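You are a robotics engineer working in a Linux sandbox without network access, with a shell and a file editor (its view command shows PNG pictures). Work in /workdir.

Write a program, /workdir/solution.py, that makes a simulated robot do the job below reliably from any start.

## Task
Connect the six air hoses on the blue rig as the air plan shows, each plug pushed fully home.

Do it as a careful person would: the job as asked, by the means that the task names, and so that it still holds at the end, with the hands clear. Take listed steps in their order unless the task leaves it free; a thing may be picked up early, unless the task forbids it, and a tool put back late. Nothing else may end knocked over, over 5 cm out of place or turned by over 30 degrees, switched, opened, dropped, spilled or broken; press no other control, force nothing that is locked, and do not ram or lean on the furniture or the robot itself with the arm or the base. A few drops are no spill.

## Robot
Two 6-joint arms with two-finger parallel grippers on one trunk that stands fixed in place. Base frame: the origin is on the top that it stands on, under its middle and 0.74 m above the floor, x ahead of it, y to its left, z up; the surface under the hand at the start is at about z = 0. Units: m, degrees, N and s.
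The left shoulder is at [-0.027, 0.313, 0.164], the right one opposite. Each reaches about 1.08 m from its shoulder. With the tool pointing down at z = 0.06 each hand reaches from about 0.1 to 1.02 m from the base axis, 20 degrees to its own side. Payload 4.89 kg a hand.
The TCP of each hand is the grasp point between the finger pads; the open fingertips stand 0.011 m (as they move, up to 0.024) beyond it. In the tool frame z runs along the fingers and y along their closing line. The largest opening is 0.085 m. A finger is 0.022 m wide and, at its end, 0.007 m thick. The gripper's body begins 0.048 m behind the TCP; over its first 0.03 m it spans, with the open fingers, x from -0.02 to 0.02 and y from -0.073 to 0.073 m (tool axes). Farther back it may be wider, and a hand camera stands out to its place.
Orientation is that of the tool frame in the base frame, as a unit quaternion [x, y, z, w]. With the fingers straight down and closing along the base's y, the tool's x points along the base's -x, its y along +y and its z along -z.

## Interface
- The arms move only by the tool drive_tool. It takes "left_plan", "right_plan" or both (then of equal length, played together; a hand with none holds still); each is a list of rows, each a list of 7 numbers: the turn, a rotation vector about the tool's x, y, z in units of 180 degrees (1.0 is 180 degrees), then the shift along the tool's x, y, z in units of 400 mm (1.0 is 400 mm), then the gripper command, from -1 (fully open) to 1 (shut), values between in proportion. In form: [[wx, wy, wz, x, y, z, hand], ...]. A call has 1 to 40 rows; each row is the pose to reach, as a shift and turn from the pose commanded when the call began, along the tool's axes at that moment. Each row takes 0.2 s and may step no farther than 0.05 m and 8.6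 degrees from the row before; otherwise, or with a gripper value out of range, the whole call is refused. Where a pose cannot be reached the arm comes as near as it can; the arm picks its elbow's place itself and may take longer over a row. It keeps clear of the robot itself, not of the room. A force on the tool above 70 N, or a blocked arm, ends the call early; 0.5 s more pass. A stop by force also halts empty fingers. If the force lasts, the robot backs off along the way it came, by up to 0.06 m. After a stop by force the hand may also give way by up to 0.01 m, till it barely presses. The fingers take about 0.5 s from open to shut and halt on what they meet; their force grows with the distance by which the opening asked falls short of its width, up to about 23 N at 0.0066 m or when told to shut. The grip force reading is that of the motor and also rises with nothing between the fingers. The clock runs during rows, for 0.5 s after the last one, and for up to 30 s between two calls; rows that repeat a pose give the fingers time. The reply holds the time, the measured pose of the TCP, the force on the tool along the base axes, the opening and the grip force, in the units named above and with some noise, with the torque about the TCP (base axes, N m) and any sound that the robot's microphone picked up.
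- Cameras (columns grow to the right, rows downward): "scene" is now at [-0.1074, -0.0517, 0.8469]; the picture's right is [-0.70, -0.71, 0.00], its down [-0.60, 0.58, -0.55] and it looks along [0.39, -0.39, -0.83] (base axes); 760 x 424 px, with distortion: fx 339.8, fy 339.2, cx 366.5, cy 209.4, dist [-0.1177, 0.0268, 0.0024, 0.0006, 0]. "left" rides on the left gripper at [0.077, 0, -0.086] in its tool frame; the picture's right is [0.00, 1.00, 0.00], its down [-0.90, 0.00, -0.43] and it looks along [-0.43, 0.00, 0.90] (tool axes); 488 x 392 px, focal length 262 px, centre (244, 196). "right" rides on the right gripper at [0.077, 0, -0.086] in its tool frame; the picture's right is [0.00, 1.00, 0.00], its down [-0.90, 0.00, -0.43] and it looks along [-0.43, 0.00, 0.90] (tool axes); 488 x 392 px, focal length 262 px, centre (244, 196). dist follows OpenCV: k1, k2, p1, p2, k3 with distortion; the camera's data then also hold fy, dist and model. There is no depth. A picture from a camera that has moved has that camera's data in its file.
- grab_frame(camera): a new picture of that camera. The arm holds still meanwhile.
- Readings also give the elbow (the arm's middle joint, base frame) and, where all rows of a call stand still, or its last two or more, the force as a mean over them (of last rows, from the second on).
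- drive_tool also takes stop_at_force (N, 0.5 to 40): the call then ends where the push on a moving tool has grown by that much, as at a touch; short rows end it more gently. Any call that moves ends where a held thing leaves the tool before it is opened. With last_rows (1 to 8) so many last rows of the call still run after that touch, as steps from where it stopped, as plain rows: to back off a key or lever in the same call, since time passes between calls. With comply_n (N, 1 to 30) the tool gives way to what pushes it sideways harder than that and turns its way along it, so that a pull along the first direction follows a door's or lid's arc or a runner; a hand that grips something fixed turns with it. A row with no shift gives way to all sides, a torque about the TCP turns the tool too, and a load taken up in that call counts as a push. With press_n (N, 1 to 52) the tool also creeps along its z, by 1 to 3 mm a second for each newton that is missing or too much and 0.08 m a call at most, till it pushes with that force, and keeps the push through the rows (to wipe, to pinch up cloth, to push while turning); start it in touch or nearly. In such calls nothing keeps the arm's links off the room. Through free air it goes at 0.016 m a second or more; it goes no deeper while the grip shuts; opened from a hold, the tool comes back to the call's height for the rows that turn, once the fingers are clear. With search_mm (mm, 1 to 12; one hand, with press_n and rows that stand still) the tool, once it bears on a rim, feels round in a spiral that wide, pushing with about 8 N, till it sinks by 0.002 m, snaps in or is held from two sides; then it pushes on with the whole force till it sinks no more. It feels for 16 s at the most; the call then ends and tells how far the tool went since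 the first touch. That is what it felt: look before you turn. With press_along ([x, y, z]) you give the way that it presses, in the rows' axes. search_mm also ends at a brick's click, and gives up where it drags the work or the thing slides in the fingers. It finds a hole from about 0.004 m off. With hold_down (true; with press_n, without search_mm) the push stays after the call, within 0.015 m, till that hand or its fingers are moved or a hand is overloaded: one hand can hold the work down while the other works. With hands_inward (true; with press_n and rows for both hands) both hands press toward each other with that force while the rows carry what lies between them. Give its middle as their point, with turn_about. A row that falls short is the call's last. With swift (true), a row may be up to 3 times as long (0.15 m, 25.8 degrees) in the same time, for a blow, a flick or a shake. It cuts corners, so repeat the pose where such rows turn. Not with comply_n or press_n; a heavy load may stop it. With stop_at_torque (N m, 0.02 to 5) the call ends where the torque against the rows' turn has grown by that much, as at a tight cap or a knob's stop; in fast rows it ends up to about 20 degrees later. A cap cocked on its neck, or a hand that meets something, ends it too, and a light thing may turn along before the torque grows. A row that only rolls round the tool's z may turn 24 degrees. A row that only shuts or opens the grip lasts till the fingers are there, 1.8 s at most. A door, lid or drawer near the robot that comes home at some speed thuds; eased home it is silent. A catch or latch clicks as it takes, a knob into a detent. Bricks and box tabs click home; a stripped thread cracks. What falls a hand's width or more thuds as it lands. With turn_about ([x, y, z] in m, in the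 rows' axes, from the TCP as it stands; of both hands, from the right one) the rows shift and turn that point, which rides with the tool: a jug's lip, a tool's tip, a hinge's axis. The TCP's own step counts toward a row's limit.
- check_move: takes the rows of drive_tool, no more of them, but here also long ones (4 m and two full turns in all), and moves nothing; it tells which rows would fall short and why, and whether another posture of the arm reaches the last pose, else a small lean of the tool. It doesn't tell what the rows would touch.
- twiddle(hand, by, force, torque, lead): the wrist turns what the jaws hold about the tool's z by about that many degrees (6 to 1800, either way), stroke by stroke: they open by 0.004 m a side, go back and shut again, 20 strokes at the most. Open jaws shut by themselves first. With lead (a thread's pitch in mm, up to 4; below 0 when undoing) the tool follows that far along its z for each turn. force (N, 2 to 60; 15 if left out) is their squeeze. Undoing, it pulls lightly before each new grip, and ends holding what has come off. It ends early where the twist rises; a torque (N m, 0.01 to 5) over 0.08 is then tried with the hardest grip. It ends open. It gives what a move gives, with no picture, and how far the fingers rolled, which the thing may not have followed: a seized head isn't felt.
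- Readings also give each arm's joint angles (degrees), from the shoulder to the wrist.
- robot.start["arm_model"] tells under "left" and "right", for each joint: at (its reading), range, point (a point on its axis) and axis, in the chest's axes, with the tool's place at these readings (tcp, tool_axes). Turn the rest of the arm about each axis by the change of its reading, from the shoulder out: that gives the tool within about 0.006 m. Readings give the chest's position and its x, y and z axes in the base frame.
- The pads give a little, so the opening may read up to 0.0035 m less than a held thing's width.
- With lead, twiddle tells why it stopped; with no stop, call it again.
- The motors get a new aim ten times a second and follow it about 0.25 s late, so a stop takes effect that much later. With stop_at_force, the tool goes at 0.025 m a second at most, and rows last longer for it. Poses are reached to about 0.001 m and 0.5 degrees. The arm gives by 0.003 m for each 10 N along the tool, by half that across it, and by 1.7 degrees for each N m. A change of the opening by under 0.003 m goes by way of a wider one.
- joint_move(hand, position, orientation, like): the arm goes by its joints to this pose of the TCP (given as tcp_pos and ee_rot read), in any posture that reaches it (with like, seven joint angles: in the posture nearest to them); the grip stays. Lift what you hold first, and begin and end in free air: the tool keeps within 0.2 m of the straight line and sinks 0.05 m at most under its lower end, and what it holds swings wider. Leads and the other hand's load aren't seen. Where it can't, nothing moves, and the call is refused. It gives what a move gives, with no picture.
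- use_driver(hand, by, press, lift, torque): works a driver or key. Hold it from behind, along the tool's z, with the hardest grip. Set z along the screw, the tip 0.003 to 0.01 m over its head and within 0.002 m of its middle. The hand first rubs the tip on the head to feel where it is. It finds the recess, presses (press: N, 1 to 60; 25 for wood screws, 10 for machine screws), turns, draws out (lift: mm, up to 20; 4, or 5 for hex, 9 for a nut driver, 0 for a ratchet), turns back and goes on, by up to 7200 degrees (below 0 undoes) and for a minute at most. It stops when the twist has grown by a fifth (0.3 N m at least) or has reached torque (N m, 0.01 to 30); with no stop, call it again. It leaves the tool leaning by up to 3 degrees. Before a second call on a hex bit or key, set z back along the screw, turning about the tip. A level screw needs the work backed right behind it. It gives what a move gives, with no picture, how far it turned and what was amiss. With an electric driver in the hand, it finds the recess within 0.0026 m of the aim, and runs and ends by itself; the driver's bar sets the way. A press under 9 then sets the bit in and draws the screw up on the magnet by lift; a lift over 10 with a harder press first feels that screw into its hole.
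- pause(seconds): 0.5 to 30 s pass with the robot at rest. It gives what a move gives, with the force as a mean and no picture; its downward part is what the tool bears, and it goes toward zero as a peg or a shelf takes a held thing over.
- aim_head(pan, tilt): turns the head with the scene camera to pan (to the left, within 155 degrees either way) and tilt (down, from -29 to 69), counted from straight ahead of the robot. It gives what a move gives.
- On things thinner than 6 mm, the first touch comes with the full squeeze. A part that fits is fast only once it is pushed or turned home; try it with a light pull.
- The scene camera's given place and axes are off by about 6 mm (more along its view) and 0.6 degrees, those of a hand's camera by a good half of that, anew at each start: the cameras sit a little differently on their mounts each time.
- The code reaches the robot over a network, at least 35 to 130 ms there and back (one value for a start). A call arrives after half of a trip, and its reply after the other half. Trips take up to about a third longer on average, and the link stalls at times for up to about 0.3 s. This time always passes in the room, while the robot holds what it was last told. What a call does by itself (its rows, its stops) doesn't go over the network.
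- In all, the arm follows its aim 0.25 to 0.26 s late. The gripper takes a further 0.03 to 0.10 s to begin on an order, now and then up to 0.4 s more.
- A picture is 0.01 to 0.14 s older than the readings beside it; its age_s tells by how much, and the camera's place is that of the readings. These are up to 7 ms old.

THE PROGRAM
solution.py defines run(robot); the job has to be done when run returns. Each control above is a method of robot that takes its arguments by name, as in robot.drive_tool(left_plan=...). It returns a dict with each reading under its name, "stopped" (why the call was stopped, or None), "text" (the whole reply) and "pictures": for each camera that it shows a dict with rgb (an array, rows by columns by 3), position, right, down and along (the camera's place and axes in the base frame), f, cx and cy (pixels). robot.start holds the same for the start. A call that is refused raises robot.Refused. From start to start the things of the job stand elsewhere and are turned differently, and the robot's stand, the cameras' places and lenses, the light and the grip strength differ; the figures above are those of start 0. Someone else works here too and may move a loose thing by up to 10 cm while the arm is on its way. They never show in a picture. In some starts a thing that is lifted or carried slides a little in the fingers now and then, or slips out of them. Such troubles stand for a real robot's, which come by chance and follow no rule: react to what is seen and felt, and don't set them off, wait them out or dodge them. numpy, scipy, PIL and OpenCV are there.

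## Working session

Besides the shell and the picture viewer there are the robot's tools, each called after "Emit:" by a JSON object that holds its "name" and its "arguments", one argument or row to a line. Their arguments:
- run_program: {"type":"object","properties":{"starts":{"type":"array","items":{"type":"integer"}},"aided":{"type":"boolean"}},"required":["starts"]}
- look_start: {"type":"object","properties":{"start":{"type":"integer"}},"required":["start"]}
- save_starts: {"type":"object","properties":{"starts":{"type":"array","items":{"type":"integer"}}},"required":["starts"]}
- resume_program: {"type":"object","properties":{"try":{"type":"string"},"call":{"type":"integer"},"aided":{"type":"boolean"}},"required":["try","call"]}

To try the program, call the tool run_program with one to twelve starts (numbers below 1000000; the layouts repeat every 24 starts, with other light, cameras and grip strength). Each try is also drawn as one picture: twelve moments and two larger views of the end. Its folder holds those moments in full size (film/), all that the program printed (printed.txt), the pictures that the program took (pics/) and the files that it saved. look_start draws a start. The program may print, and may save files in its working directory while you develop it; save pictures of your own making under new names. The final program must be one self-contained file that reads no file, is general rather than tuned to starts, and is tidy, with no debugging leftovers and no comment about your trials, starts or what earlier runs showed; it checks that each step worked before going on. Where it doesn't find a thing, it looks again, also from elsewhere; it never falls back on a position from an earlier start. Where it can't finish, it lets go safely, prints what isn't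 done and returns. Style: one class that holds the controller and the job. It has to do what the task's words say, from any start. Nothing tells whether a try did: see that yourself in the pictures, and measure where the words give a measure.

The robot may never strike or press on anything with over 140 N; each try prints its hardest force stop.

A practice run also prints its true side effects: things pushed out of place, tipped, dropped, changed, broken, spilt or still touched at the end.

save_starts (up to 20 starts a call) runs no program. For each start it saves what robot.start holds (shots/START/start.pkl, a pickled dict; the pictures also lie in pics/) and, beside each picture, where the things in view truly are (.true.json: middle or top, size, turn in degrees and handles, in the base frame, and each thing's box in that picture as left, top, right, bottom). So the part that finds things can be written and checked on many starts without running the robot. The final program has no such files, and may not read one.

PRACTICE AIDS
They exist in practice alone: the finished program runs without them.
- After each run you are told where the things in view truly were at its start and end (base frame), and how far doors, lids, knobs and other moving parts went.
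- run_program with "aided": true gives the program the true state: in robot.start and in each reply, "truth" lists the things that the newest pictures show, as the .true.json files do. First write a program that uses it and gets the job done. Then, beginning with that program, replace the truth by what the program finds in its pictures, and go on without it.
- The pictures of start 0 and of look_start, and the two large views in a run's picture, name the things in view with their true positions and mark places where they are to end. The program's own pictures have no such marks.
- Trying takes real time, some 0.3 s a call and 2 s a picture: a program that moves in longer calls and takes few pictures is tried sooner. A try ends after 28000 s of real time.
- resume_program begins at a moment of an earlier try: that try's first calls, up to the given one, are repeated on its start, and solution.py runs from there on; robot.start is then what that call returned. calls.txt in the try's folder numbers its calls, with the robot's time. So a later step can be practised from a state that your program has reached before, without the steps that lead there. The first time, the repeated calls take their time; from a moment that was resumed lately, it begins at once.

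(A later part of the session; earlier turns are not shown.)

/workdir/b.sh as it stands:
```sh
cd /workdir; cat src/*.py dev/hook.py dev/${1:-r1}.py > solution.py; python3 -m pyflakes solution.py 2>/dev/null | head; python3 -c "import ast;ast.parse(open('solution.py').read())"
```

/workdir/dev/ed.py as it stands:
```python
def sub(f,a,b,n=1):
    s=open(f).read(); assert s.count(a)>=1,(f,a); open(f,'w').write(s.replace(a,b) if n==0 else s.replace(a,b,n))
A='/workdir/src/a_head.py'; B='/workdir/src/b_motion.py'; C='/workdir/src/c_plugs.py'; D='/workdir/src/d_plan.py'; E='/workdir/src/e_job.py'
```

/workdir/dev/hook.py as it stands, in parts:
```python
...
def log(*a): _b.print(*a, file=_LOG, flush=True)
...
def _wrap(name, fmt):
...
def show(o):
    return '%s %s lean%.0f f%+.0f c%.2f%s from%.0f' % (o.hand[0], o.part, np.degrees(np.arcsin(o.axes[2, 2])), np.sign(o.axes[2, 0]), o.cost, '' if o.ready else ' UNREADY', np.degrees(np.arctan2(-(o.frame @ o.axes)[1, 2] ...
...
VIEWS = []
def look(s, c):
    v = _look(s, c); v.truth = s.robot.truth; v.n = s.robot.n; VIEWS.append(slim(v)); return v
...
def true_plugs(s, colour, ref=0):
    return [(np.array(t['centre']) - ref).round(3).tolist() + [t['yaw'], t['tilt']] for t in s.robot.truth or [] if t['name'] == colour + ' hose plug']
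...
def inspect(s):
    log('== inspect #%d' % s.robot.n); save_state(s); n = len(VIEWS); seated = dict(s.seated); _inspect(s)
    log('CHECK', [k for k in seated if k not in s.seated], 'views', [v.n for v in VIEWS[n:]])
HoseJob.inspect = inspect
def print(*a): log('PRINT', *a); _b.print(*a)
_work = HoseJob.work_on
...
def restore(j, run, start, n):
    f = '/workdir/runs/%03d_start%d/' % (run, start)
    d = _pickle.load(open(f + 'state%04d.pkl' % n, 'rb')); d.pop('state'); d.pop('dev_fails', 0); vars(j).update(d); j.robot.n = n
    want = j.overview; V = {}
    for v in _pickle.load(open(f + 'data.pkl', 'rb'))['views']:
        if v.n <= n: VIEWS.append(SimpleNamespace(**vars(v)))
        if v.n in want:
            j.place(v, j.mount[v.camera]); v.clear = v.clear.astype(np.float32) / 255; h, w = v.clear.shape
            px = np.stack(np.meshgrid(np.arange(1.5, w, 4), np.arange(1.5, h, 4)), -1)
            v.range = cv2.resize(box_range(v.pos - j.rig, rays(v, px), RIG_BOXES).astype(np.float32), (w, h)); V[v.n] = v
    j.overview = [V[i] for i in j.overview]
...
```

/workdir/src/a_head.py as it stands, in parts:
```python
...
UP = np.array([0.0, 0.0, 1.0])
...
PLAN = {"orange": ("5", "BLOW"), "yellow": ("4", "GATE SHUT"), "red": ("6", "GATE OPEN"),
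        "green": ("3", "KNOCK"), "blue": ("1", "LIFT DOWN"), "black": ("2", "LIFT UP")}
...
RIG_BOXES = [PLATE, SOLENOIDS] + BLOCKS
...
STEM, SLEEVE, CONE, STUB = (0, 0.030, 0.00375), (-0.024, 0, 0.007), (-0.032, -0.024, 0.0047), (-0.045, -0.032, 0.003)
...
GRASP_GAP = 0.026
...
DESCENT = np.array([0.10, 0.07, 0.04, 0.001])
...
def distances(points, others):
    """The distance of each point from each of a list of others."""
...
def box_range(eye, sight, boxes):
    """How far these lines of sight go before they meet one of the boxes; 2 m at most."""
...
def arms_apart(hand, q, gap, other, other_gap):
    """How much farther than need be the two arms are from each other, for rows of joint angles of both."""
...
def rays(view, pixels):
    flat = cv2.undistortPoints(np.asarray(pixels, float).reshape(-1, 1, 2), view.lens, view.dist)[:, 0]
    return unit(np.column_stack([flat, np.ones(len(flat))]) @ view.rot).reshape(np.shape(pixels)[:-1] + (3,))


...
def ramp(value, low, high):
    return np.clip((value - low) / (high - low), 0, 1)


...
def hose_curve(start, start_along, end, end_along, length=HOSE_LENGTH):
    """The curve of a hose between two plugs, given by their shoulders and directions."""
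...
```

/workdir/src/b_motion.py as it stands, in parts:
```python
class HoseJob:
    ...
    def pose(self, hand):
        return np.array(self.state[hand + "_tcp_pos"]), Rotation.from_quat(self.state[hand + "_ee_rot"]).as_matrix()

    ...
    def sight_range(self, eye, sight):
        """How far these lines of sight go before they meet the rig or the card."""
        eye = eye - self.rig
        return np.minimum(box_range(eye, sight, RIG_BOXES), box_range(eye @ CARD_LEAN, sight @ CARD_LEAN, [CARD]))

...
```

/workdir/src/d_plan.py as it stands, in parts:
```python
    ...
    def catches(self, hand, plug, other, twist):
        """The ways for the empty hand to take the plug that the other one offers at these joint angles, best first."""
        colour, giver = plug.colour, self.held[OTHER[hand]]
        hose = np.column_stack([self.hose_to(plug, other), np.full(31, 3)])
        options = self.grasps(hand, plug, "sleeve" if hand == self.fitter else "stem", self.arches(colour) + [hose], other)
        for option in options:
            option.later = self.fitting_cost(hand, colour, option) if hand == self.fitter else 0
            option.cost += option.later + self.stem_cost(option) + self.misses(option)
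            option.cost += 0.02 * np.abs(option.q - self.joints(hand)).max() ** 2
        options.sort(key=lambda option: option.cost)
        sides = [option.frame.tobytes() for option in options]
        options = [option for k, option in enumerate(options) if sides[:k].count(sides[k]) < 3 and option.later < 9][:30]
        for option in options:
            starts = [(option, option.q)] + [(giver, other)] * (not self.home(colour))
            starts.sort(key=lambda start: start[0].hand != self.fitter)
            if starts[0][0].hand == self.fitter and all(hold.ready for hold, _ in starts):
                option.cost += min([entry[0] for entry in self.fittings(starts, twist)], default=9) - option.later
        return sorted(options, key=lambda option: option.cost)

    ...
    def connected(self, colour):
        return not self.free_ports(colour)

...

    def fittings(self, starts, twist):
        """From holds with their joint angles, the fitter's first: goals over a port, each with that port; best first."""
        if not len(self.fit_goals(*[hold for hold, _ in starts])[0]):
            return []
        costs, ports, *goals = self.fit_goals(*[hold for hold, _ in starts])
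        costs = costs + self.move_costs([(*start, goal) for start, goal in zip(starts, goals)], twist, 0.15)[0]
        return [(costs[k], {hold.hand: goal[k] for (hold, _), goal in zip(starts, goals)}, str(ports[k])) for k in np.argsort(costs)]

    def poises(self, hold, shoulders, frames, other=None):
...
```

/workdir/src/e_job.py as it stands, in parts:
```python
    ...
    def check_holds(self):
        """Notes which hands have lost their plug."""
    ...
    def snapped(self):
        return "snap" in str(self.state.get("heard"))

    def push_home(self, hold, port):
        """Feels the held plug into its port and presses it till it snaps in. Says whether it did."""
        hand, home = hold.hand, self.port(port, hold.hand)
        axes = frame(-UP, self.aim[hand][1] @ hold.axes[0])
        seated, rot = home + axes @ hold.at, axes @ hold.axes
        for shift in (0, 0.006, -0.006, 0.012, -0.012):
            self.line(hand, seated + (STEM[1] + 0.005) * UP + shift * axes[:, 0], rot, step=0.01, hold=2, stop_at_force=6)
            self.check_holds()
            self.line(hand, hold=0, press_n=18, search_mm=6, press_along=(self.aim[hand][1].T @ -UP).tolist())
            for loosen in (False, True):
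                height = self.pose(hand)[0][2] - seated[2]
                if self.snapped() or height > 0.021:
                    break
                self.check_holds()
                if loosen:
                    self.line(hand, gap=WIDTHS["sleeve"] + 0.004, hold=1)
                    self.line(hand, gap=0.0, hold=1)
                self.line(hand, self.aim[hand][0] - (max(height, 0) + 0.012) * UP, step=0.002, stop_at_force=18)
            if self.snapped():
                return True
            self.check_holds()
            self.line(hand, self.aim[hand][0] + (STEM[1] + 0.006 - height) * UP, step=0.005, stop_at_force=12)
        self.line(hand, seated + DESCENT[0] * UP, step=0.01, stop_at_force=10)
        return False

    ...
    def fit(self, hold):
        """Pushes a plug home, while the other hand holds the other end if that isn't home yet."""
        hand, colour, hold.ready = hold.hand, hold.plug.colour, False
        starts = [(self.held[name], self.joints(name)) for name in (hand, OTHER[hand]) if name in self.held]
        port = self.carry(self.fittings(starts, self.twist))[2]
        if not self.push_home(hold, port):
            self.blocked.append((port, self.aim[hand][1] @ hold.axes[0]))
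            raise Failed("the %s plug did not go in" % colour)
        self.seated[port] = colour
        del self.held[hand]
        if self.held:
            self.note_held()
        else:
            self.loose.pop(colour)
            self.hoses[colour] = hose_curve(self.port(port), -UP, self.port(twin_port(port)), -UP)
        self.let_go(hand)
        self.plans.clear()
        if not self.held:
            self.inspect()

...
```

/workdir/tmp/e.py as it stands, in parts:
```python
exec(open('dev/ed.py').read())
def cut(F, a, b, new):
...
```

```bash
cd /workdir; grep -h -A2 "press_n" runs/031_start*/log.txt | cut -c1-200 | grep -v "^--" | awk '{print}' | sed -n 1,75p | sed 's/stopped in row//; s/{.press_n.: 18, .search_mm.: 6}/SEARCH/' | cut -c1-150; grep -n "116\b" runs/031_start2/calls.txt | cut -c1-400
```

```text
   #64 right rows 1 t 195 F [0.35, -0.71, 6.62] gap 0.0138 SEARCH [' 1 (right hand): it sank and bears again, or i', 'snap']
  push_home #64 5 True [' [-0.0013, -0.0006, -0.0314]'] (0 s)
== orange #66 t 200
   #87 right rows 1 t 274 F [-0.49, -0.81, 6.19] gap 0.014 SEARCH [' 1 (right hand): it sank and bears again, or i', 'snap']
  push_home #87 BLOW True [' [-0.0013, -0.0022, -0.0285]'] (0 s)
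== yellow #89 t 278
   #116 right rows 1 t 375 F [-0.55, -0.02, 5.09] gap 0.0137 SEARCH [' 1 (right hand): it sank and bears again, or i', 'snap']
  push_home #116 GATE SHUT True [' [-0.0003, -0.0009, -0.0193]'] (0 s)
== yellow #118 t 380
   #136 right rows 1 t 440 F [-0.27, 1.3, 5.67] gap 0.0142 SEARCH [' 1 (right hand): it sank and bears again, or i', 'snap']
  push_home #136 4 True [': [-0.0003, 0.0008, -0.0126]'] (0 s)
== red #138 t 444
   #162 right rows 1 t 528 F [-0.18, 0.2, 4.46] gap 0.0138 SEARCH [' 1 (right hand): it sank and bears again, or i', 'snap']
  push_home #162 6 True [' [-0.0008, -0.0002, -0.0136]'] (0 s)
== red #164 t 533
   #184 right rows 1 t 678 F [-0.51, 0.14, 6.24] gap 0.0138 SEARCH [' 1 (right hand): it sank and bears again, or i', 'snap']
  push_home #184 GATE OPEN True [' [-0.0007, -0.0007, -0.0275]'] (0 s)
== green #186 t 683
   #213 left rows 1 t 792 F [-0.49, 2.07, 5.65] gap 0.014 SEARCH [' 1 (left hand): it sank and bears again, or is', 'snap']
  push_home #213 KNOCK True ['h: [-0.0004, 0.002, -0.0188]'] (0 s)
== green #215 t 797
   #240 left rows 1 t 890 F [0.11, 0.69, 7.93] gap 0.0136 SEARCH [' 1 (left hand): it sank and bears again, or is', 'snap']
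  push_home #240 3 True ['h: [-0.001, 0.0025, -0.0296]'] (0 s)
   #242 left rows 4 t 894 F [-1.2, -3.4, -3.7] gap 0.0235 {'stop_at_force': 10} [' 4 (left hand): the force on the tool changed ']
   #67 right rows 1 t 213 F [-0.14, 0.36, 7.1] gap 0.0135 SEARCH [' 1 (right hand): it sank and bears again, or i', 'snap']
  push_home #67 5 True ['ch: [0.0024, 0.0005, -0.034]'] (0 s)
== orange #69 t 217
   #87 right rows 1 t 289 F [0.03, 0.21, 6.81] gap 0.0136 SEARCH [' 1 (right hand): it sank and bears again, or i', 'snap']
  push_home #87 BLOW True ['uch: [-0.0004, 0.0, -0.0288]'] (0 s)
== yellow #89 t 294
   #116 right rows 1 t 387 F [0.64, -0.89, 3.64] gap 0.0136 SEARCH [' 1 (right hand): it sank and bears again, or i']
   #117 right rows 7 t 389 F [1.3, 0.2, 4.9] gap 0.0136 {'stop_at_force': 18} [' 6 (right hand): the force on the tool changed']
   #118 right rows 2 t 391 F [-0.02, 0.48, 3.57] gap 0.0184  
   #154 right rows 1 t 550 F [0.91, 0.92, 5.8] gap 0.0141 SEARCH [' 1 (right hand): it sank and bears again, or i', 'snap']
  push_home #154 GATE SHUT True ['h: [0.0003, 0.0007, -0.0189]'] (0 s)
== yellow #156 t 554
   #177 right rows 1 t 618 F [0.18, 0.84, 5.01] gap 0.0138 SEARCH [' 1 (right hand): it sank and bears again, or i', 'snap']
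  push_home #177 4 True [': [-0.0001, 0.0007, -0.0183]'] (0 s)
== green #179 t 622
   #205 right rows 1 t 706 F [-0.14, 0.04, 5.72] gap 0.0141 SEARCH [' 1 (right hand): it sank and bears again, or i', 'snap']
  push_home #205 KNOCK True ['ouch: [0.0, 0.0008, -0.0307]'] (0 s)
   #207 right rows 1 t 709 F [1.0, 4.2, 0.5] gap 0.0235 {'stop_at_force': 10} 
   #70 right rows 1 t 206 F [0.14, -0.6, 5.78] gap 0.014 SEARCH [' 1 (right hand): it sank and bears again, or i', 'snap']
  push_home #70 GATE SHUT True ['ch: [0.0005, -0.0011, -0.03]'] (0 s)
== yellow #72 t 210
   #89 right rows 1 t 268 F [-1.7, 0.82, 4.99] gap 0.0139 SEARCH [' 1 (right hand): it sank and bears again, or i', 'snap']
  push_home #89 4 True [': [-0.0002, 0.0006, -0.0125]'] (0 s)
== red #91 t 273
   #116 right rows 1 t 355 F [0.0, -0.15, 5.86] gap 0.0137 SEARCH [' 1 (right hand): it sank and bears again, or i', 'snap']
  push_home #116 6 True [' [-0.0003, -0.0002, -0.0304]'] (0 s)
== red #118 t 359
   #137 right rows 1 t 440 F [-0.99, 0.3, 5.11] gap 0.0141 SEARCH [' 1 (right hand): it sank and bears again, or i', 'snap']
  push_home #137 GATE OPEN True [': [-0.0004, 0.0015, -0.0179]'] (0 s)
== green #139 t 444
   #184 left rows 1 t 625 F [-0.49, 1.44, 6.36] gap 0.0142 SEARCH [' 1 (left hand): it sank and bears again, or is', 'snap']
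  push_home #184 3 True [': [-0.0009, 0.0026, -0.0294]'] (0 s)
== green #186 t 630
   #209 left rows 1 t 729 F [0.7, 0.19, 5.81] gap 0.0139 SEARCH [' 1 (left hand): it sank and bears again, or is', 'snap']
  push_home #209 KNOCK True [': [-0.0003, 0.0004, -0.0124]'] (0 s)
== blue #211 t 734
   #238 right rows 1 t 828 F [-0.52, 0.1, 7.16] gap 0.0138 SEARCH [' 1 (right hand): it sank and bears again, or i', 'snap']
  push_home #238 1 True [' [-0.0021, -0.0012, -0.0315]'] (0 s)
== blue #240 t 833
   #258 right rows 1 t 917 F [1.88, -0.39, 6.77] gap 0.0137 SEARCH [' 1 (right hand): it sank and bears again, or i']
   #259 right rows 13 t 919 F [-0.6, 0.6, 0.4] gap 0.0137 {'stop_at_force': 18} [' 4 (right hand): the force on the tool changed']
   #261 right rows 2 t 921 F [-0.56, -0.07, 3.03] gap 0.0136  
   #265 right rows 1 t 935 F [0.95, 0.06, 7.5] gap 0.0136 SEARCH [' 1 (right hand): it sank and bears again, or i']
   #266 right rows 13 t 936 F [-0.8, 1.4, -0.1] gap 0.0136 {'stop_at_force': 18} [' 4 (right hand): the force on the tool changed']
   #268 right rows 2 t 943 F [-0.93, 0.8, 4.42] gap 0.0136  
   #272 right rows 1 t 955 F [2.57, -0.8, 6.29] gap 0.0136 SEARCH [' 1 (right hand): it sank and bears again, or i']
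   #273 right rows 13 t 957 F [-0.8, -1.1, 3.5] gap 0.0136 {'stop_at_force': 18} [' 7 (right hand): the force on the tool changed']
   #274 right rows 2 t 958 F [-0.26, -0.74, 3.44] gap 0.0176  
   #279 right rows 1 t 980 F [0.89, -0.28, 7.5] gap 0.0136 SEARCH [' 1 (right hand): it sank and bears again, or i']
   #280 right rows 8 t 982 F [1.9, -1.4, 7.2] gap 0.0136 {'stop_at_force': 18} [' 7 (right hand): the force on the tool changed']
   #281 right rows 2 t 988 F [0.61, -0.11, 4.26] gap 0.0179  
116:116 387.2 s drive_tool
```

```bash
cd /workdir; cat > dev/e1.py <<'EOF'
exec(open('dev/ed.py').read())
s=open(E).read()
a=s.index("        for shift in (0, 0.006, -0.006, 0.012, -0.012):"); b=s.index("        self.line(hand, seated + DESCENT[0] * UP")
s=s[:a]+'''        for shift in (0, 0.006, -0.006):
            arrived = self.line(hand, seated + (STEM[1] + 0.005) * UP + shift * axes[:, 0], rot, step=0.01, hold=2, stop_at_force=8)
            self.check_holds()
            if not arrived:
                break
            self.line(hand, hold=0, press_n=18, search_mm=6, press_along=(self.aim[hand][1].T @ -UP).tolist())
            height = self.pose(hand)[0][2] - seated[2]
            if not self.snapped() and height < 0.021:
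                self.check_holds()
                self.line(hand, self.aim[hand][0] - (max(height, 0) + 0.006) * UP, step=0.002, stop_at_force=18)
            if self.snapped():
                return True
            self.check_holds()
            self.line(hand, self.aim[hand][0] + (STEM[1] + 0.006 - height) * UP, step=0.005, stop_at_force=12)
'''+s[b:]
open(E,'w').write(s)
sub(D,'''    def fittings(self, starts, twist):
        """From holds with their joint angles, the fitter's first: goals over a port, each with that port; best first."""''','''    def fittings(self, starts, twist, count):
        """From holds with their joint angles, the fitter's first: so many goals over a port, with that port; best first."""''')
sub(D,'''        return [(costs[k], {hold.hand: goal[k] for (hold, _), goal in zip(starts, goals)}, str(ports[k])) for k in np.argsort(costs)]
''','''        best = np.argsort(costs)[:count]
        if len(starts) == 2:
            own, other = [q + np.linspace(0.1, 0.9, 6)[:, None, None] * (goal[best] - q) for (_, q), goal in zip(starts, goals)]
            costs[best] += ramp(arms_apart(starts[0][0].hand, own, GRASP_GAP, other, GRASP_GAP), 0, -0.06).sum(0) / 3
        return [(costs[k], {hold.hand: goal[k] for (hold, _), goal in zip(starts, goals)}, str(ports[k]))
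                for k in best[np.argsort(costs[best])]]
''')
sub(D,"self.fittings(starts, twist)]","self.fittings(starts, twist, 8)]")
sub(E,"self.fittings(starts, self.twist))","self.fittings(starts, self.twist, 100))")
H='dev/hook.py'
sub(H,"def print(*a): log","""_line = HoseJob.line
def line(s, hand, *a, **k):
    ok = _line(s, hand, *a, **k)
    if 'search_mm' in k and not s.snapped() and hand in s.held:
        hold = s.held[hand]; p, rot = s.pose(hand); ax = rot @ hold.axes.T; sh = p - ax @ hold.at
        port = min(PLAN[hold.plug.colour], key=lambda n: np.linalg.norm(s.port(n) - sh)); home = s.port(port, hand)
        log('NOSNAP', port, show(hold), 'model shoulder', sh - home, 'along', ax[:, 2].round(2), 'az', ax[:, 0].round(2), 'T', s.state[hand + '_wrist_torque'], [l[-70:] for l in s.state['text'].split('\\n') if 'search' in l or 'touch' in l])
        st = s.state; v = s.look(hand); s.state = st; log('    pic', v.n, 'true', true_plugs(s, hold.plug.colour, home))
    return ok
HoseJob.line = line
_wrap('give_way', lambda s, r, h: '%s side %s tool %s' % (h, r.round(2), (r @ s.aim[h][1]).round(2)))
_wrap('set_down', lambda s, r: '')
def hose_error(s, c):
    for v in VIEWS[::-1][:4]:
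        for t in v.truth or []:
            if t['name'] == c + ' air hose' and 'corners' in t:
                P = np.array(t['corners']); fine = make_interp_spline(np.arange(31), s.hoses[c], 1)(np.linspace(0, 30, 200))
                nom = hose_curve(s.port(PLAN[c][0]), -UP, s.port(PLAN[c][1]), -UP)
                return '%s %.3f/%.3f' % (c, distances(P, fine).min(-1).max(), distances(P, nom).min(-1).max())
def print(*a): log""")
sub(H,"[v.n for v in VIEWS[n:]])","[v.n for v in VIEWS[n:]], [hose_error(s, c) for c in PLAN if s.connected(c)])")
sub(H,"box_range(v.pos - j.rig, rays(v, px), RIG_BOXES)","j.sight_range(v.pos, rays(v, px))")
EOF
python3 dev/e1.py; sh b.sh; cat dev/r1.py; (timeout 400 python3 dev/m1.py 2 > tmp/o2.txt 2>&1 &) ; timeout 400 python3 dev/m1.py 21 | cut -c1-420; sleep 5; cut -c1-420 tmp/o2.txt
```

```text
def run(robot):
    import traceback
    robot = Spy(robot); j = HoseJob(robot)
    try:
        j.run()
    except (Exception, KeyboardInterrupt): log(traceback.format_exc())
    finally: dump(j)
    log('done %.0f s' % (_time.time() - robot.t0), j.seated)
== start 21 [ 0.35 -0.36  0.  ]
orange t148 cpu45  [r sleeve lean40 f+1 c0.09] c0.79(0/16) tw0 [l stem lean0 f+1 c0.38] c0.27(0/100)5 tw43 c0.66(0/16) tw5 [r sleeve lean48 f+1 c0.60] c0.26(0/14)BLOW tw29
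yellow t146 cpu43  [r sleeve lean40 f-1 c0.12] c0.84(0/16) tw0 [l stem lean-0 f+1 c0.26] c0.37(0/100)GATE SHUT tw60 c0.56(0/16) tw49 [r sleeve lean62 f+1 c0.45] c0.10(0/15)4 tw-32
red    t150 cpu34  [r sleeve lean48 f+1 c0.27] c0.92(0/16) tw0 [l stem lean0 f+1 c0.73] c0.39(0/100)6 tw-12 c0.95(0/16) tw-39 [r sleeve lean48 f+1 c0.82] c0.45(0/5)GATE OPEN tw46
green  t164 cpu50  [l sleeve lean48 f+1 c0.17] c0.61(0/16) tw0 [r stem lean20 f+1 c0.40] c0.26(0/100)3 tw2 c1.58(0/16) tw-155 [l sleeve lean62 f+1 c1.24] c0.73(0/18)KNOCK tw-88
blue   t162 cpu49  [r sleeve lean55 f+1 c0.42] c1.01(0/16) tw0 [l stem lean20 f+1 c0.65] c0.81(0/100)1 tw38 c1.68(0/16) tw-5 [r sleeve lean48 f+1 c1.50] c0.67(0/5)LIFT DOWN tw-53
black  t178 cpu47  [r stem lean-25 f+1 c0.87] c1.05(0/16) tw0 [l sleeve lean55 f+1 c0.77] c0.74(0/100)2 tw-9 c0.50(0/16) tw57 [l sleeve lean62 f+1 c0.38] c0.06(0/16)LIFT UP tw-2
== start 2 [ 0.35 -0.56  0.  ]
orange t159 cpu25  [r sleeve lean25 f+1 c0.10] c1.17(0/16) tw0 [l stem lean20 f+1 c0.54] c0.42(0/88)5 tw63 c0.69(0/16) tw-22 [r sleeve lean40 f+1 c0.55] c0.12(0/10)BLOW tw12
yellow t158 cpu29  [r sleeve lean48 f+1 c0.12] c1.07(0/16) tw0 [l stem lean20 f+1 c1.15] c0.46(0/100)GATE SHUT tw54 c0.70(0/15) tw91 [r sleeve lean62 f+1 c0.54] c0.05(0/13)4 tw-3
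red    t181 cpu97  [l stem lean-25 f+1 c0.59] c0.53(0/16) tw0 !!no free way for the right arm['pass_on', 'take', 'take', 'go'] c0.59(0/16) tw0 [r sleeve lean40 f-1 c0.50] c0.47(0/100)6 tw-13 c0.88(0/16) tw-87 [r sleeve lean40 f-1 c0.75] c0.43(0/10)GATE OPEN tw40
green  t175 cpu41  [r sleeve lean48 f+1 c0.65] c1.67(0/16) tw0 [l stem lean20 f+1 c1.51] c1.16(0/100)KNOCK tw-102 c2.06(0/16) tw-101 [r sleeve lean30 f-1 c1.71] c1.69(2/5)3 tw129
blue   t151 cpu37  [r sleeve lean62 f+1 c0.50] c0.96(0/16) tw0 [l stem lean20 f+1 c0.77] c0.75(0/100)LIFT DOWN tw71 c0.65(0/16) tw47 [r sleeve lean62 f+1 c0.50] c0.05(0/16)1 tw4
black  t168 cpu42  [r sleeve lean40 f+1 c1.58] c2.76(0/16) tw0 [l stem lean20 f+1 c2.81] c2.55(0/56)LIFT UP tw49 c1.61(0/16) tw78 [r sleeve lean55 f+1 c1.41] c0.97(0/12)2 tw-37
```

Emit:
{"name": "run_program", "arguments": {
  "starts": [6,14,8,2,12,13,0,21],
  "aided": true
}}

```text
start 6: the program ran to its end; ended at 863 s after 243 calls; force stops 0; side effects: ar yellow hose b is still touched; ar yellow hose is still touched; ar orange hose is still touched; picture: runs/034_start6/film.png
truly, at the start (base frame, m): blue air hose middle [0.297, -0.632, 0.009]; blue hose plug middle [0.189, -0.635, 0.007], turned -76.0 degrees; blue hose plug middle [0.2, -0.68, 0.007], turned -77.0 degrees; black air hose middle [0.233, -0.184, 0.004]; black hose plug middle [0.138, -0.231, 0.007], turned -59.0 degrees; black hose plug middle [0.162, -0.27, 0.007], turned -59.0 degrees; green air hose middle [0.485, -0.03, 0.005]; green hose plug middle [0.403, 0.041, 0.007], turned -119.0 degrees; green hose plug middle [0.385, 0.012, 0.007], turned -124.0 degrees; yellow air hose middle [0.475, -0.716, 0.004]; yellow hose plug middle [0.371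, -0.751, 0.007], turned -59.0 degrees; yellow hose plug middle [0.394, -0.79, 0.007], turned -59.0 degrees; orange air hose middle [0.421, -0.624, 0.004]; orange hose plug middle [0.337, -0.553, 0.007], turned -118.0 degrees; orange hose plug middle [0.315, -0.593, 0.007], turned -118.0 degrees; red air hose middle [0.264, -0.021, 0.004]
truly, at the end (base frame, m): black air hose middle [0.233, -0.184, 0.004]; black hose plug middle [0.138, -0.231, 0.007], turned -59.0 degrees; black hose plug middle [0.162, -0.27, 0.007], turned -59.0 degrees; green air hose middle [0.485, -0.03, 0.005]; green hose plug middle [0.403, 0.041, 0.007], turned -119.0 degrees; green hose plug middle [0.385, 0.012, 0.007], turned -124.0 degrees; yellow air hose middle [0.291, -0.458, 0.191]; yellow hose plug middle [0.265, -0.451, 0.045], turned 29.0 degrees; yellow hose plug middle [0.382, -0.383, 0.189], turned 60.0 degrees; orange air hose middle [0.372, -0.417, 0.167]; orange hose plug middle [0.423, -0.425, 0.074], turned -162.0 degrees; orange hose plug middle [0.342, -0.424, 0.056], turned 154.0 degrees; red air hose middle [0.264, -0.021, 0.004]; red hose plug middle [0.162, -0.061, 0.007], turned -57.0 degrees; red hose plug middle [0.187, -0.099, 0.007], turned -57.0 degrees; air plan middle [0.581, -0.285, 0.133], turned -88.0 degrees
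the orange hose slipped from the right hand; trying again
the yellow hose was missed; trying again
the hose was held up on the way; trying again
the hose was held up on the way; trying again

start 14: the program ran to its end; ended at 1545 s after 395 calls; force stops 0; side effects: ar blue hose b is still touched; picture: runs/034_start14/film.png
truly, at the start (base frame, m): blue air hose middle [0.325, -0.753, 0.004]; blue hose plug middle [0.217, -0.731, 0.007], turned -89.0 degrees; blue hose plug middle [0.218, -0.777, 0.007], turned -89.0 degrees; black air hose middle [0.228, -0.31, 0.026]; black hose plug middle [0.18, -0.299, 0.007], turned -126.0 degrees; black hose plug middle [0.154, -0.338, 0.007], turned -125.0 degrees; green air hose middle [0.431, -0.018, 0.004]; green hose plug middle [0.322, -0.03, 0.007], turned -72.0 degrees; green hose plug middle [0.337, -0.073, 0.007], turned -72.0 degrees; yellow air hose middle [0.432, -0.892, 0.004]; yellow hose plug middle [0.354, -0.814, 0.007], turned -123.0 degrees; yellow hose plug middle [0.329, -0.852, 0.007], turned -123.0 degrees; orange air hose middle [0.225, -0.587, 0.007]; red air hose middle [0.447, -0.183, 0.004]; red hose plug middle [0.36, -0.145, 0.007], turned -121.0 degrees; red hose plug middle [0.336, -0.184, 0.007], turned -121.0 degrees
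truly, at the end (base frame, m): blue air hose middle [0.315, -0.385, 0.18]; blue hose plug middle [0.265, -0.415, 0.045], turned -166.0 degrees; blue hose plug middle [0.407, -0.349, 0.249], turned 161.0 degrees; black air hose middle [0.226, -0.295, 0.016]; black hose plug middle [0.16, -0.296, 0.011], turned -109.0 degrees; black hose plug middle [0.163, -0.338, 0.007], turned -115.0 degrees; green air hose middle [0.403, -0.38, 0.118]; green hose plug middle [0.342, -0.39, 0.055], turned -96.0 degrees; green hose plug middle [0.423, -0.438, 0.071], turned -178.0 degrees; yellow air hose middle [0.338, -0.519, 0.156]; yellow hose plug middle [0.265, -0.551, 0.045], turned 30.0 degrees; yellow hose plug middle [0.423, -0.482, 0.071], turned 16.0 degrees; orange air hose middle [0.386, -0.572, 0.112]; orange hose plug middle [0.423, -0.526, 0.071], turned 15.0 degrees; orange hose plug middle [0.342, -0.524, 0.055], turned -34.0 degrees; red air hose middle [0.328, -0.533, 0.152]
the blue hose was missed; trying again
the blue hose was missed; trying again
no place to look from; trying again
the blue plug did not go in; trying again

start 8: the program ran to its end; ended at 1447 s after 345 calls; force stops 0; side effects: ar green hose is still touched; picture: runs/034_start8/film.png
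truly, at the start (base frame, m): blue air hose middle [0.427, -0.286, 0.007]; blue hose plug middle [0.319, -0.276, 0.007], turned -83.0 degrees; blue hose plug middle [0.322, -0.324, 0.007], turned -81.0 degrees; black air hose middle [0.194, 0.086, 0.043]; black hose plug middle [0.11, 0.127, 0.007], turned -104.0 degrees; black hose plug middle [0.099, 0.083, 0.007], turned -105.0 degrees; green air hose middle [0.219, 0.313, 0.004]; yellow air hose middle [0.408, -0.425, 0.004]; yellow hose plug middle [0.303, -0.395, 0.007], turned -94.0 degrees; yellow hose plug middle [0.3, -0.441, 0.007], turned -94.0 degrees; orange air hose middle [0.184, -0.139, 0.007]; orange hose plug middle [0.086, -0.084, 0.007], turned -89.0 degrees; orange hose plug middle [0.087, -0.13, 0.007], turned -89.0 degrees; red air hose middle [0.379, 0.275, 0.004]; red hose plug middle [0.27, 0.29, 0.007], turned -86.0 degrees; red hose plug middle [0.274, 0.244, 0.007], turned -86.0 degrees
truly, at the end (base frame, m): blue air hose middle [0.427, -0.286, 0.007]; blue hose plug middle [0.319, -0.276, 0.007], turned -83.0 degrees; blue hose plug middle [0.322, -0.324, 0.007], turned -81.0 degrees; black air hose middle [0.194, 0.086, 0.042]; black hose plug middle [0.11, 0.127, 0.007], turned -104.0 degrees; black hose plug middle [0.099, 0.083, 0.007], turned -105.0 degrees; green air hose middle [0.431, 0.469, 0.605]; green hose plug middle [0.47, 0.465, 0.505], turned 174.0 degrees; green hose plug middle [0.4, 0.474, 0.513], turned 123.0 degrees; yellow air hose middle [0.293, -0.089, 0.15]; yellow hose plug middle [0.373, -0.032, 0.071], turned 104.0 degrees; yellow hose plug middle [0.215, -0.101, 0.045], turned 177.0 degrees; orange air hose middle [0.316, -0.072, 0.153]; orange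 hose plug middle [0.292, -0.074, 0.055], turned -112.0 degrees; red air hose middle [0.293, -0.072, 0.154]; red hose plug middle [0.373, -0.12, 0.071], turned -160.0 degrees
the offered yellow plug was not seen; trying again
the green plug did not go in; trying again
the green hose slipped from the right hand; trying again
the green hose was missed; trying again

start 2: the program ran to its end; ended at 1179 s after 299 calls; force stops 0; side effects: ar green hose b is still touched; picture: runs/034_start2/film.png
truly, at the start (base frame, m): blue air hose middle [0.263, -0.802, 0.004]; blue hose plug middle [0.171, -0.744, 0.007], turned -110.0 degrees; blue hose plug middle [0.155, -0.787, 0.007], turned -110.0 degrees; black air hose middle [0.293, -0.334, 0.009]; black hose plug middle [0.184, -0.338, 0.007], turned -76.0 degrees; black hose plug middle [0.195, -0.382, 0.007], turned -76.0 degrees; green air hose middle [0.364, -0.155, 0.004]; green hose plug middle [0.255, -0.14, 0.007], turned -86.0 degrees; green hose plug middle [0.259, -0.186, 0.007], turned -86.0 degrees; yellow air hose middle [0.325, -0.943, 0.004]; yellow hose plug middle [0.228, -0.893, 0.007], turned -105.0 degrees; yellow hose plug middle [0.216, -0.937, 0.007], turned -105.0 degrees; orange air hose middle [0.433, -0.761, 0.004]; orange hose plug middle [0.334, -0.753, 0.007], turned -84.0 degrees; orange hose plug middle [0.337, -0.796, 0.008], turned -85.0 degrees; red air hose middle [0.412, -0.328, 0.004]
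truly, at the end (base frame, m): blue air hose middle [0.263, -0.802, 0.004]; blue hose plug middle [0.171, -0.744, 0.007], turned -110.0 degrees; blue hose plug middle [0.155, -0.787, 0.007], turned -110.0 degrees; black air hose middle [0.267, -0.327, 0.004]; black hose plug middle [0.16, -0.344, 0.008], turned -68.0 degrees; black hose plug middle [0.174, -0.382, 0.007], turned -71.0 degrees; green air hose middle [0.464, -0.045, 0.252]; green hose plug middle [0.515, 0.0, 0.101], turned 63.0 degrees; green hose plug middle [0.469, 0.016, 0.405], turned -155.0 degrees; yellow air hose middle [0.35, -0.631, 0.146]; yellow hose plug middle [0.423, -0.582, 0.071], turned 144.0 degrees; yellow hose plug middle [0.265, -0.651, 0.045], turned 25.0 degrees; orange air hose middle [0.386, -0.64, 0.157]; orange hose plug middle [0.342, -0.624, 0.055], turned 127.0 degrees; orange hose plug middle [0.423, -0.626, 0.071], turned -32.0 degrees; red air hose middle [0.335, -0.648, 0.153]
the red hose was missed; trying again
the green hose was missed; trying again
the green hose slipped from the right hand; trying again
the offered green plug was not seen; trying again

start 12: the program ran to its end; ended at 944 s after 275 calls; force stops 0; side effects: none; picture: runs/034_start12/film.png
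truly, at the start (base frame, m): blue air hose middle [0.199, -0.281, 0.005]; blue hose plug middle [0.09, -0.259, 0.007], turned -88.0 degrees; blue hose plug middle [0.095, -0.318, 0.007], turned -83.0 degrees; black air hose middle [0.072, 0.14, 0.013]; black hose plug middle [0.006, 0.132, 0.007], turned -109.0 degrees; black hose plug middle [-0.008, 0.088, 0.007], turned -108.0 degrees; green air hose middle [0.29, 0.396, 0.004]; yellow air hose middle [0.088, -0.261, 0.004]; yellow hose plug middle [-0.021, -0.272, 0.007], turned -72.0 degrees; orange air hose middle [0.313, -0.253, 0.005]; orange hose plug middle [0.218, -0.192, 0.007], turned -110.0 degrees; orange hose plug middle [0.2, -0.261, 0.013], turned -98.0 degrees; red air hose middle [0.288, 0.265, 0.009]; red hose plug middle [0.18, 0.276, 0.007], turned -83.0 degrees; red hose plug middle [0.182, 0.236, 0.007], turned -86.0 degrees; air plan middle [0.448, 0.059, 0.133], turned -89.0 degrees
truly, at the end (base frame, m): blue air hose middle [0.196, -0.275, 0.004]; blue hose plug middle [0.087, -0.267, 0.007], turned -80.0 degrees; black air hose middle [0.072, 0.14, 0.013]; black hose plug middle [0.006, 0.132, 0.007], turned -109.0 degrees; black hose plug middle [-0.008, 0.088, 0.007], turned -108.0 degrees; green air hose middle [0.29, 0.396, 0.004]; green hose plug middle [0.196, 0.452, 0.007], turned -109.0 degrees; green hose plug middle [0.181, 0.408, 0.007], turned -109.0 degrees; yellow air hose middle [0.188, -0.074, 0.143]; yellow hose plug middle [0.115, -0.101, 0.045], turned 24.0 degrees; yellow hose plug middle [0.273, -0.032, 0.071], turned -130.0 degrees; orange air hose middle [0.238, -0.069, 0.167]; orange hose plug middle [0.192, -0.074, 0.055], turned -102.0 degrees; orange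 hose plug middle [0.273, -0.076, 0.071], turned 39.0 degrees; red air hose middle [0.305, 0.377, 0.144]; red hose plug middle [0.271, 0.426, 0.027], turned 138.0 degrees
the offered yellow plug was not seen; trying again
the offered yellow plug was not seen; trying again
the red hose slipped from the left hand; trying again
the red hose was not found; trying again

start 13: the program ran to its end; ended at 521 s after 141 calls; force stops 0; side effects: ar orange hose a is still touched; picture: runs/034_start13/film.png
truly, at the start (base frame, m): blue air hose middle [0.34, -0.308, 0.004]; blue hose plug middle [0.237, -0.344, 0.007], turned -59.0 degrees; blue hose plug middle [0.261, -0.384, 0.007], turned -59.0 degrees; black air hose middle [0.191, 0.08, 0.011]; black hose plug middle [0.091, 0.105, 0.007], turned 67.0 degrees; black hose plug middle [0.085, 0.08, 0.009], turned 98.0 degrees; green air hose middle [0.137, 0.258, 0.004]; green hose plug middle [0.03, 0.239, 0.007], turned -93.0 degrees; yellow air hose middle [0.299, -0.456, 0.004]; yellow hose plug middle [0.189, -0.446, 0.007], turned -83.0 degrees; orange air hose middle [0.092, -0.149, 0.02]; orange hose plug middle [0.05, -0.141, 0.007], turned -59.0 degrees; orange hose plug middle [0.073, -0.18, 0.007], turned -59.0 degrees; red air hose middle [0.248, 0.192, 0.006]; red hose plug middle [0.151, 0.235, 0.013], turned 58.0 degrees; red hose plug middle [0.145, 0.212, 0.009], turned 86.0 degrees
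truly, at the end (base frame, m): blue air hose middle [0.34, -0.308, 0.004]; blue hose plug middle [0.237, -0.344, 0.007], turned -59.0 degrees; blue hose plug middle [0.261, -0.384, 0.007], turned -59.0 degrees; black air hose middle [0.191, 0.08, 0.011]; black hose plug middle [0.091, 0.105, 0.007], turned 67.0 degrees; black hose plug middle [0.085, 0.08, 0.009], turned 98.0 degrees; green air hose middle [0.137, 0.258, 0.004]; green hose plug middle [0.03, 0.239, 0.007], turned -93.0 degrees; yellow air hose middle [0.299, -0.456, 0.004]; yellow hose plug middle [0.189, -0.446, 0.007], turned -83.0 degrees; yellow hose plug middle [0.195, -0.491, 0.007], turned -83.0 degrees; orange air hose middle [0.212, 0.198, 0.423]; orange hose plug middle [0.218, 0.23, 0.409], turned -154.0 degrees; orange hose plug middle [0.183, 0.216, 0.383], turned -173.0 degrees; red air hose middle [0.248, 0.192, 0.006]; red hose plug middle [0.151, 0.235, 0.013], turned 58.0 degrees
the offered orange plug was not seen; trying again
the offered orange plug was not seen; trying again
the offered orange plug was not seen; trying again
the offered orange plug was not seen; trying again

start 0: the program ran to its end; ended at 1304 s after 350 calls; force stops 0; side effects: ar blue hose b is still touched; picture: runs/034_start0/film.png
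truly, at the start (base frame, m): blue air hose middle [0.415, -0.853, 0.008]; blue hose plug middle [0.305, -0.837, 0.008], turned -88.0 degrees; blue hose plug middle [0.31, -0.879, 0.007], turned -88.0 degrees; black air hose middle [0.412, -0.353, 0.004]; black hose plug middle [0.306, -0.326, 0.007], turned -92.0 degrees; black hose plug middle [0.304, -0.372, 0.007], turned -92.0 degrees; green air hose middle [0.285, -0.188, 0.004]; green hose plug middle [0.178, -0.167, 0.007], turned -89.0 degrees; green hose plug middle [0.179, -0.213, 0.007], turned -89.0 degrees; yellow air hose middle [0.278, -0.849, 0.007]; yellow hose plug middle [0.172, -0.833, 0.007], turned -56.0 degrees; yellow hose plug middle [0.199, -0.872, 0.007], turned -54.0 degrees; orange air hose middle [0.4, -0.817, 0.006]; orange hose plug middle [0.309, -0.76, 0.007], turned -110.0 degrees; orange hose plug middle [0.296, -0.788, 0.007], turned -117.0 degrees; red air hose middle [0.29, -0.277, 0.004]
truly, at the end (base frame, m): blue air hose middle [0.301, -0.204, 0.337]; blue hose plug middle [0.246, -0.166, 0.165], turned 113.0 degrees; blue hose plug middle [0.259, -0.228, 0.487], turned -97.0 degrees; black air hose middle [0.411, -0.359, 0.004]; black hose plug middle [0.304, -0.331, 0.007], turned -94.0 degrees; black hose plug middle [0.303, -0.372, 0.007], turned -96.0 degrees; green air hose middle [0.385, -0.505, 0.168]; green hose plug middle [0.342, -0.49, 0.055], turned -126.0 degrees; green hose plug middle [0.423, -0.538, 0.071], turned -6.0 degrees; yellow air hose middle [0.347, -0.654, 0.124]; yellow hose plug middle [0.423, -0.582, 0.071], turned -171.0 degrees; orange air hose middle [0.395, -0.668, 0.108]; red air hose middle [0.352, -0.608, 0.145]; air plan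 middle [0.467, -0.184, 0.211], turned 108.0 degrees
the offered blue plug was not seen; trying again
the offered blue plug was not seen; trying again
the offered blue plug was not seen; trying again
the offered blue plug was not seen; trying again

start 21: the program ran to its end; ended at 1223 s after 325 calls; force stops 0; side effects: ar green hose b is still touched; picture: runs/034_start21/film.png
truly, at the start (base frame, m): blue air hose middle [0.235, -0.605, 0.005]; blue hose plug middle [0.128, -0.57, 0.007], turned -82.0 degrees; blue hose plug middle [0.135, -0.616, 0.007], turned -82.0 degrees; black air hose middle [0.444, -0.159, 0.006]; black hose plug middle [0.356, -0.131, 0.007], turned -112.0 degrees; black hose plug middle [0.339, -0.173, 0.007], turned -112.0 degrees; green air hose middle [0.453, 0.127, 0.004]; green hose plug middle [0.354, 0.08, 0.007], turned -53.0 degrees; green hose plug middle [0.382, 0.043, 0.007], turned -53.0 degrees; yellow air hose middle [0.281, -0.67, 0.004]; yellow hose plug middle [0.173, -0.686, 0.007], turned -69.0 degrees; yellow hose plug middle [0.189, -0.729, 0.007], turned -69.0 degrees; orange air hose middle [0.384, -0.537, 0.004]; orange hose plug middle [0.274, -0.542, 0.007], turned -73.0 degrees; orange hose plug middle [0.287, -0.584, 0.007], turned -75.0 degrees; red air hose middle [0.25, -0.064, 0.004]
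truly, at the end (base frame, m): black air hose middle [0.444, -0.159, 0.006]; black hose plug middle [0.356, -0.131, 0.007], turned -112.0 degrees; black hose plug middle [0.339, -0.173, 0.007], turned -112.0 degrees; green air hose middle [0.432, -0.39, 0.215]; green hose plug middle [0.423, -0.338, 0.071], turned -61.0 degrees; green hose plug middle [0.517, -0.505, 0.24], turned -151.0 degrees; yellow air hose middle [0.343, -0.418, 0.152]; yellow hose plug middle [0.423, -0.382, 0.071], turned -152.0 degrees; orange air hose middle [0.378, -0.425, 0.167]; orange hose plug middle [0.423, -0.426, 0.071], turned -67.0 degrees; red air hose middle [0.357, -0.411, 0.147]; air plan middle [0.599, -0.282, 0.133], turned -91.0 degrees
the green hose was missed; trying again
the green hose slipped from the right hand; trying again
the offered green plug was not seen; trying again
no way to take the offered green plug; trying again
```

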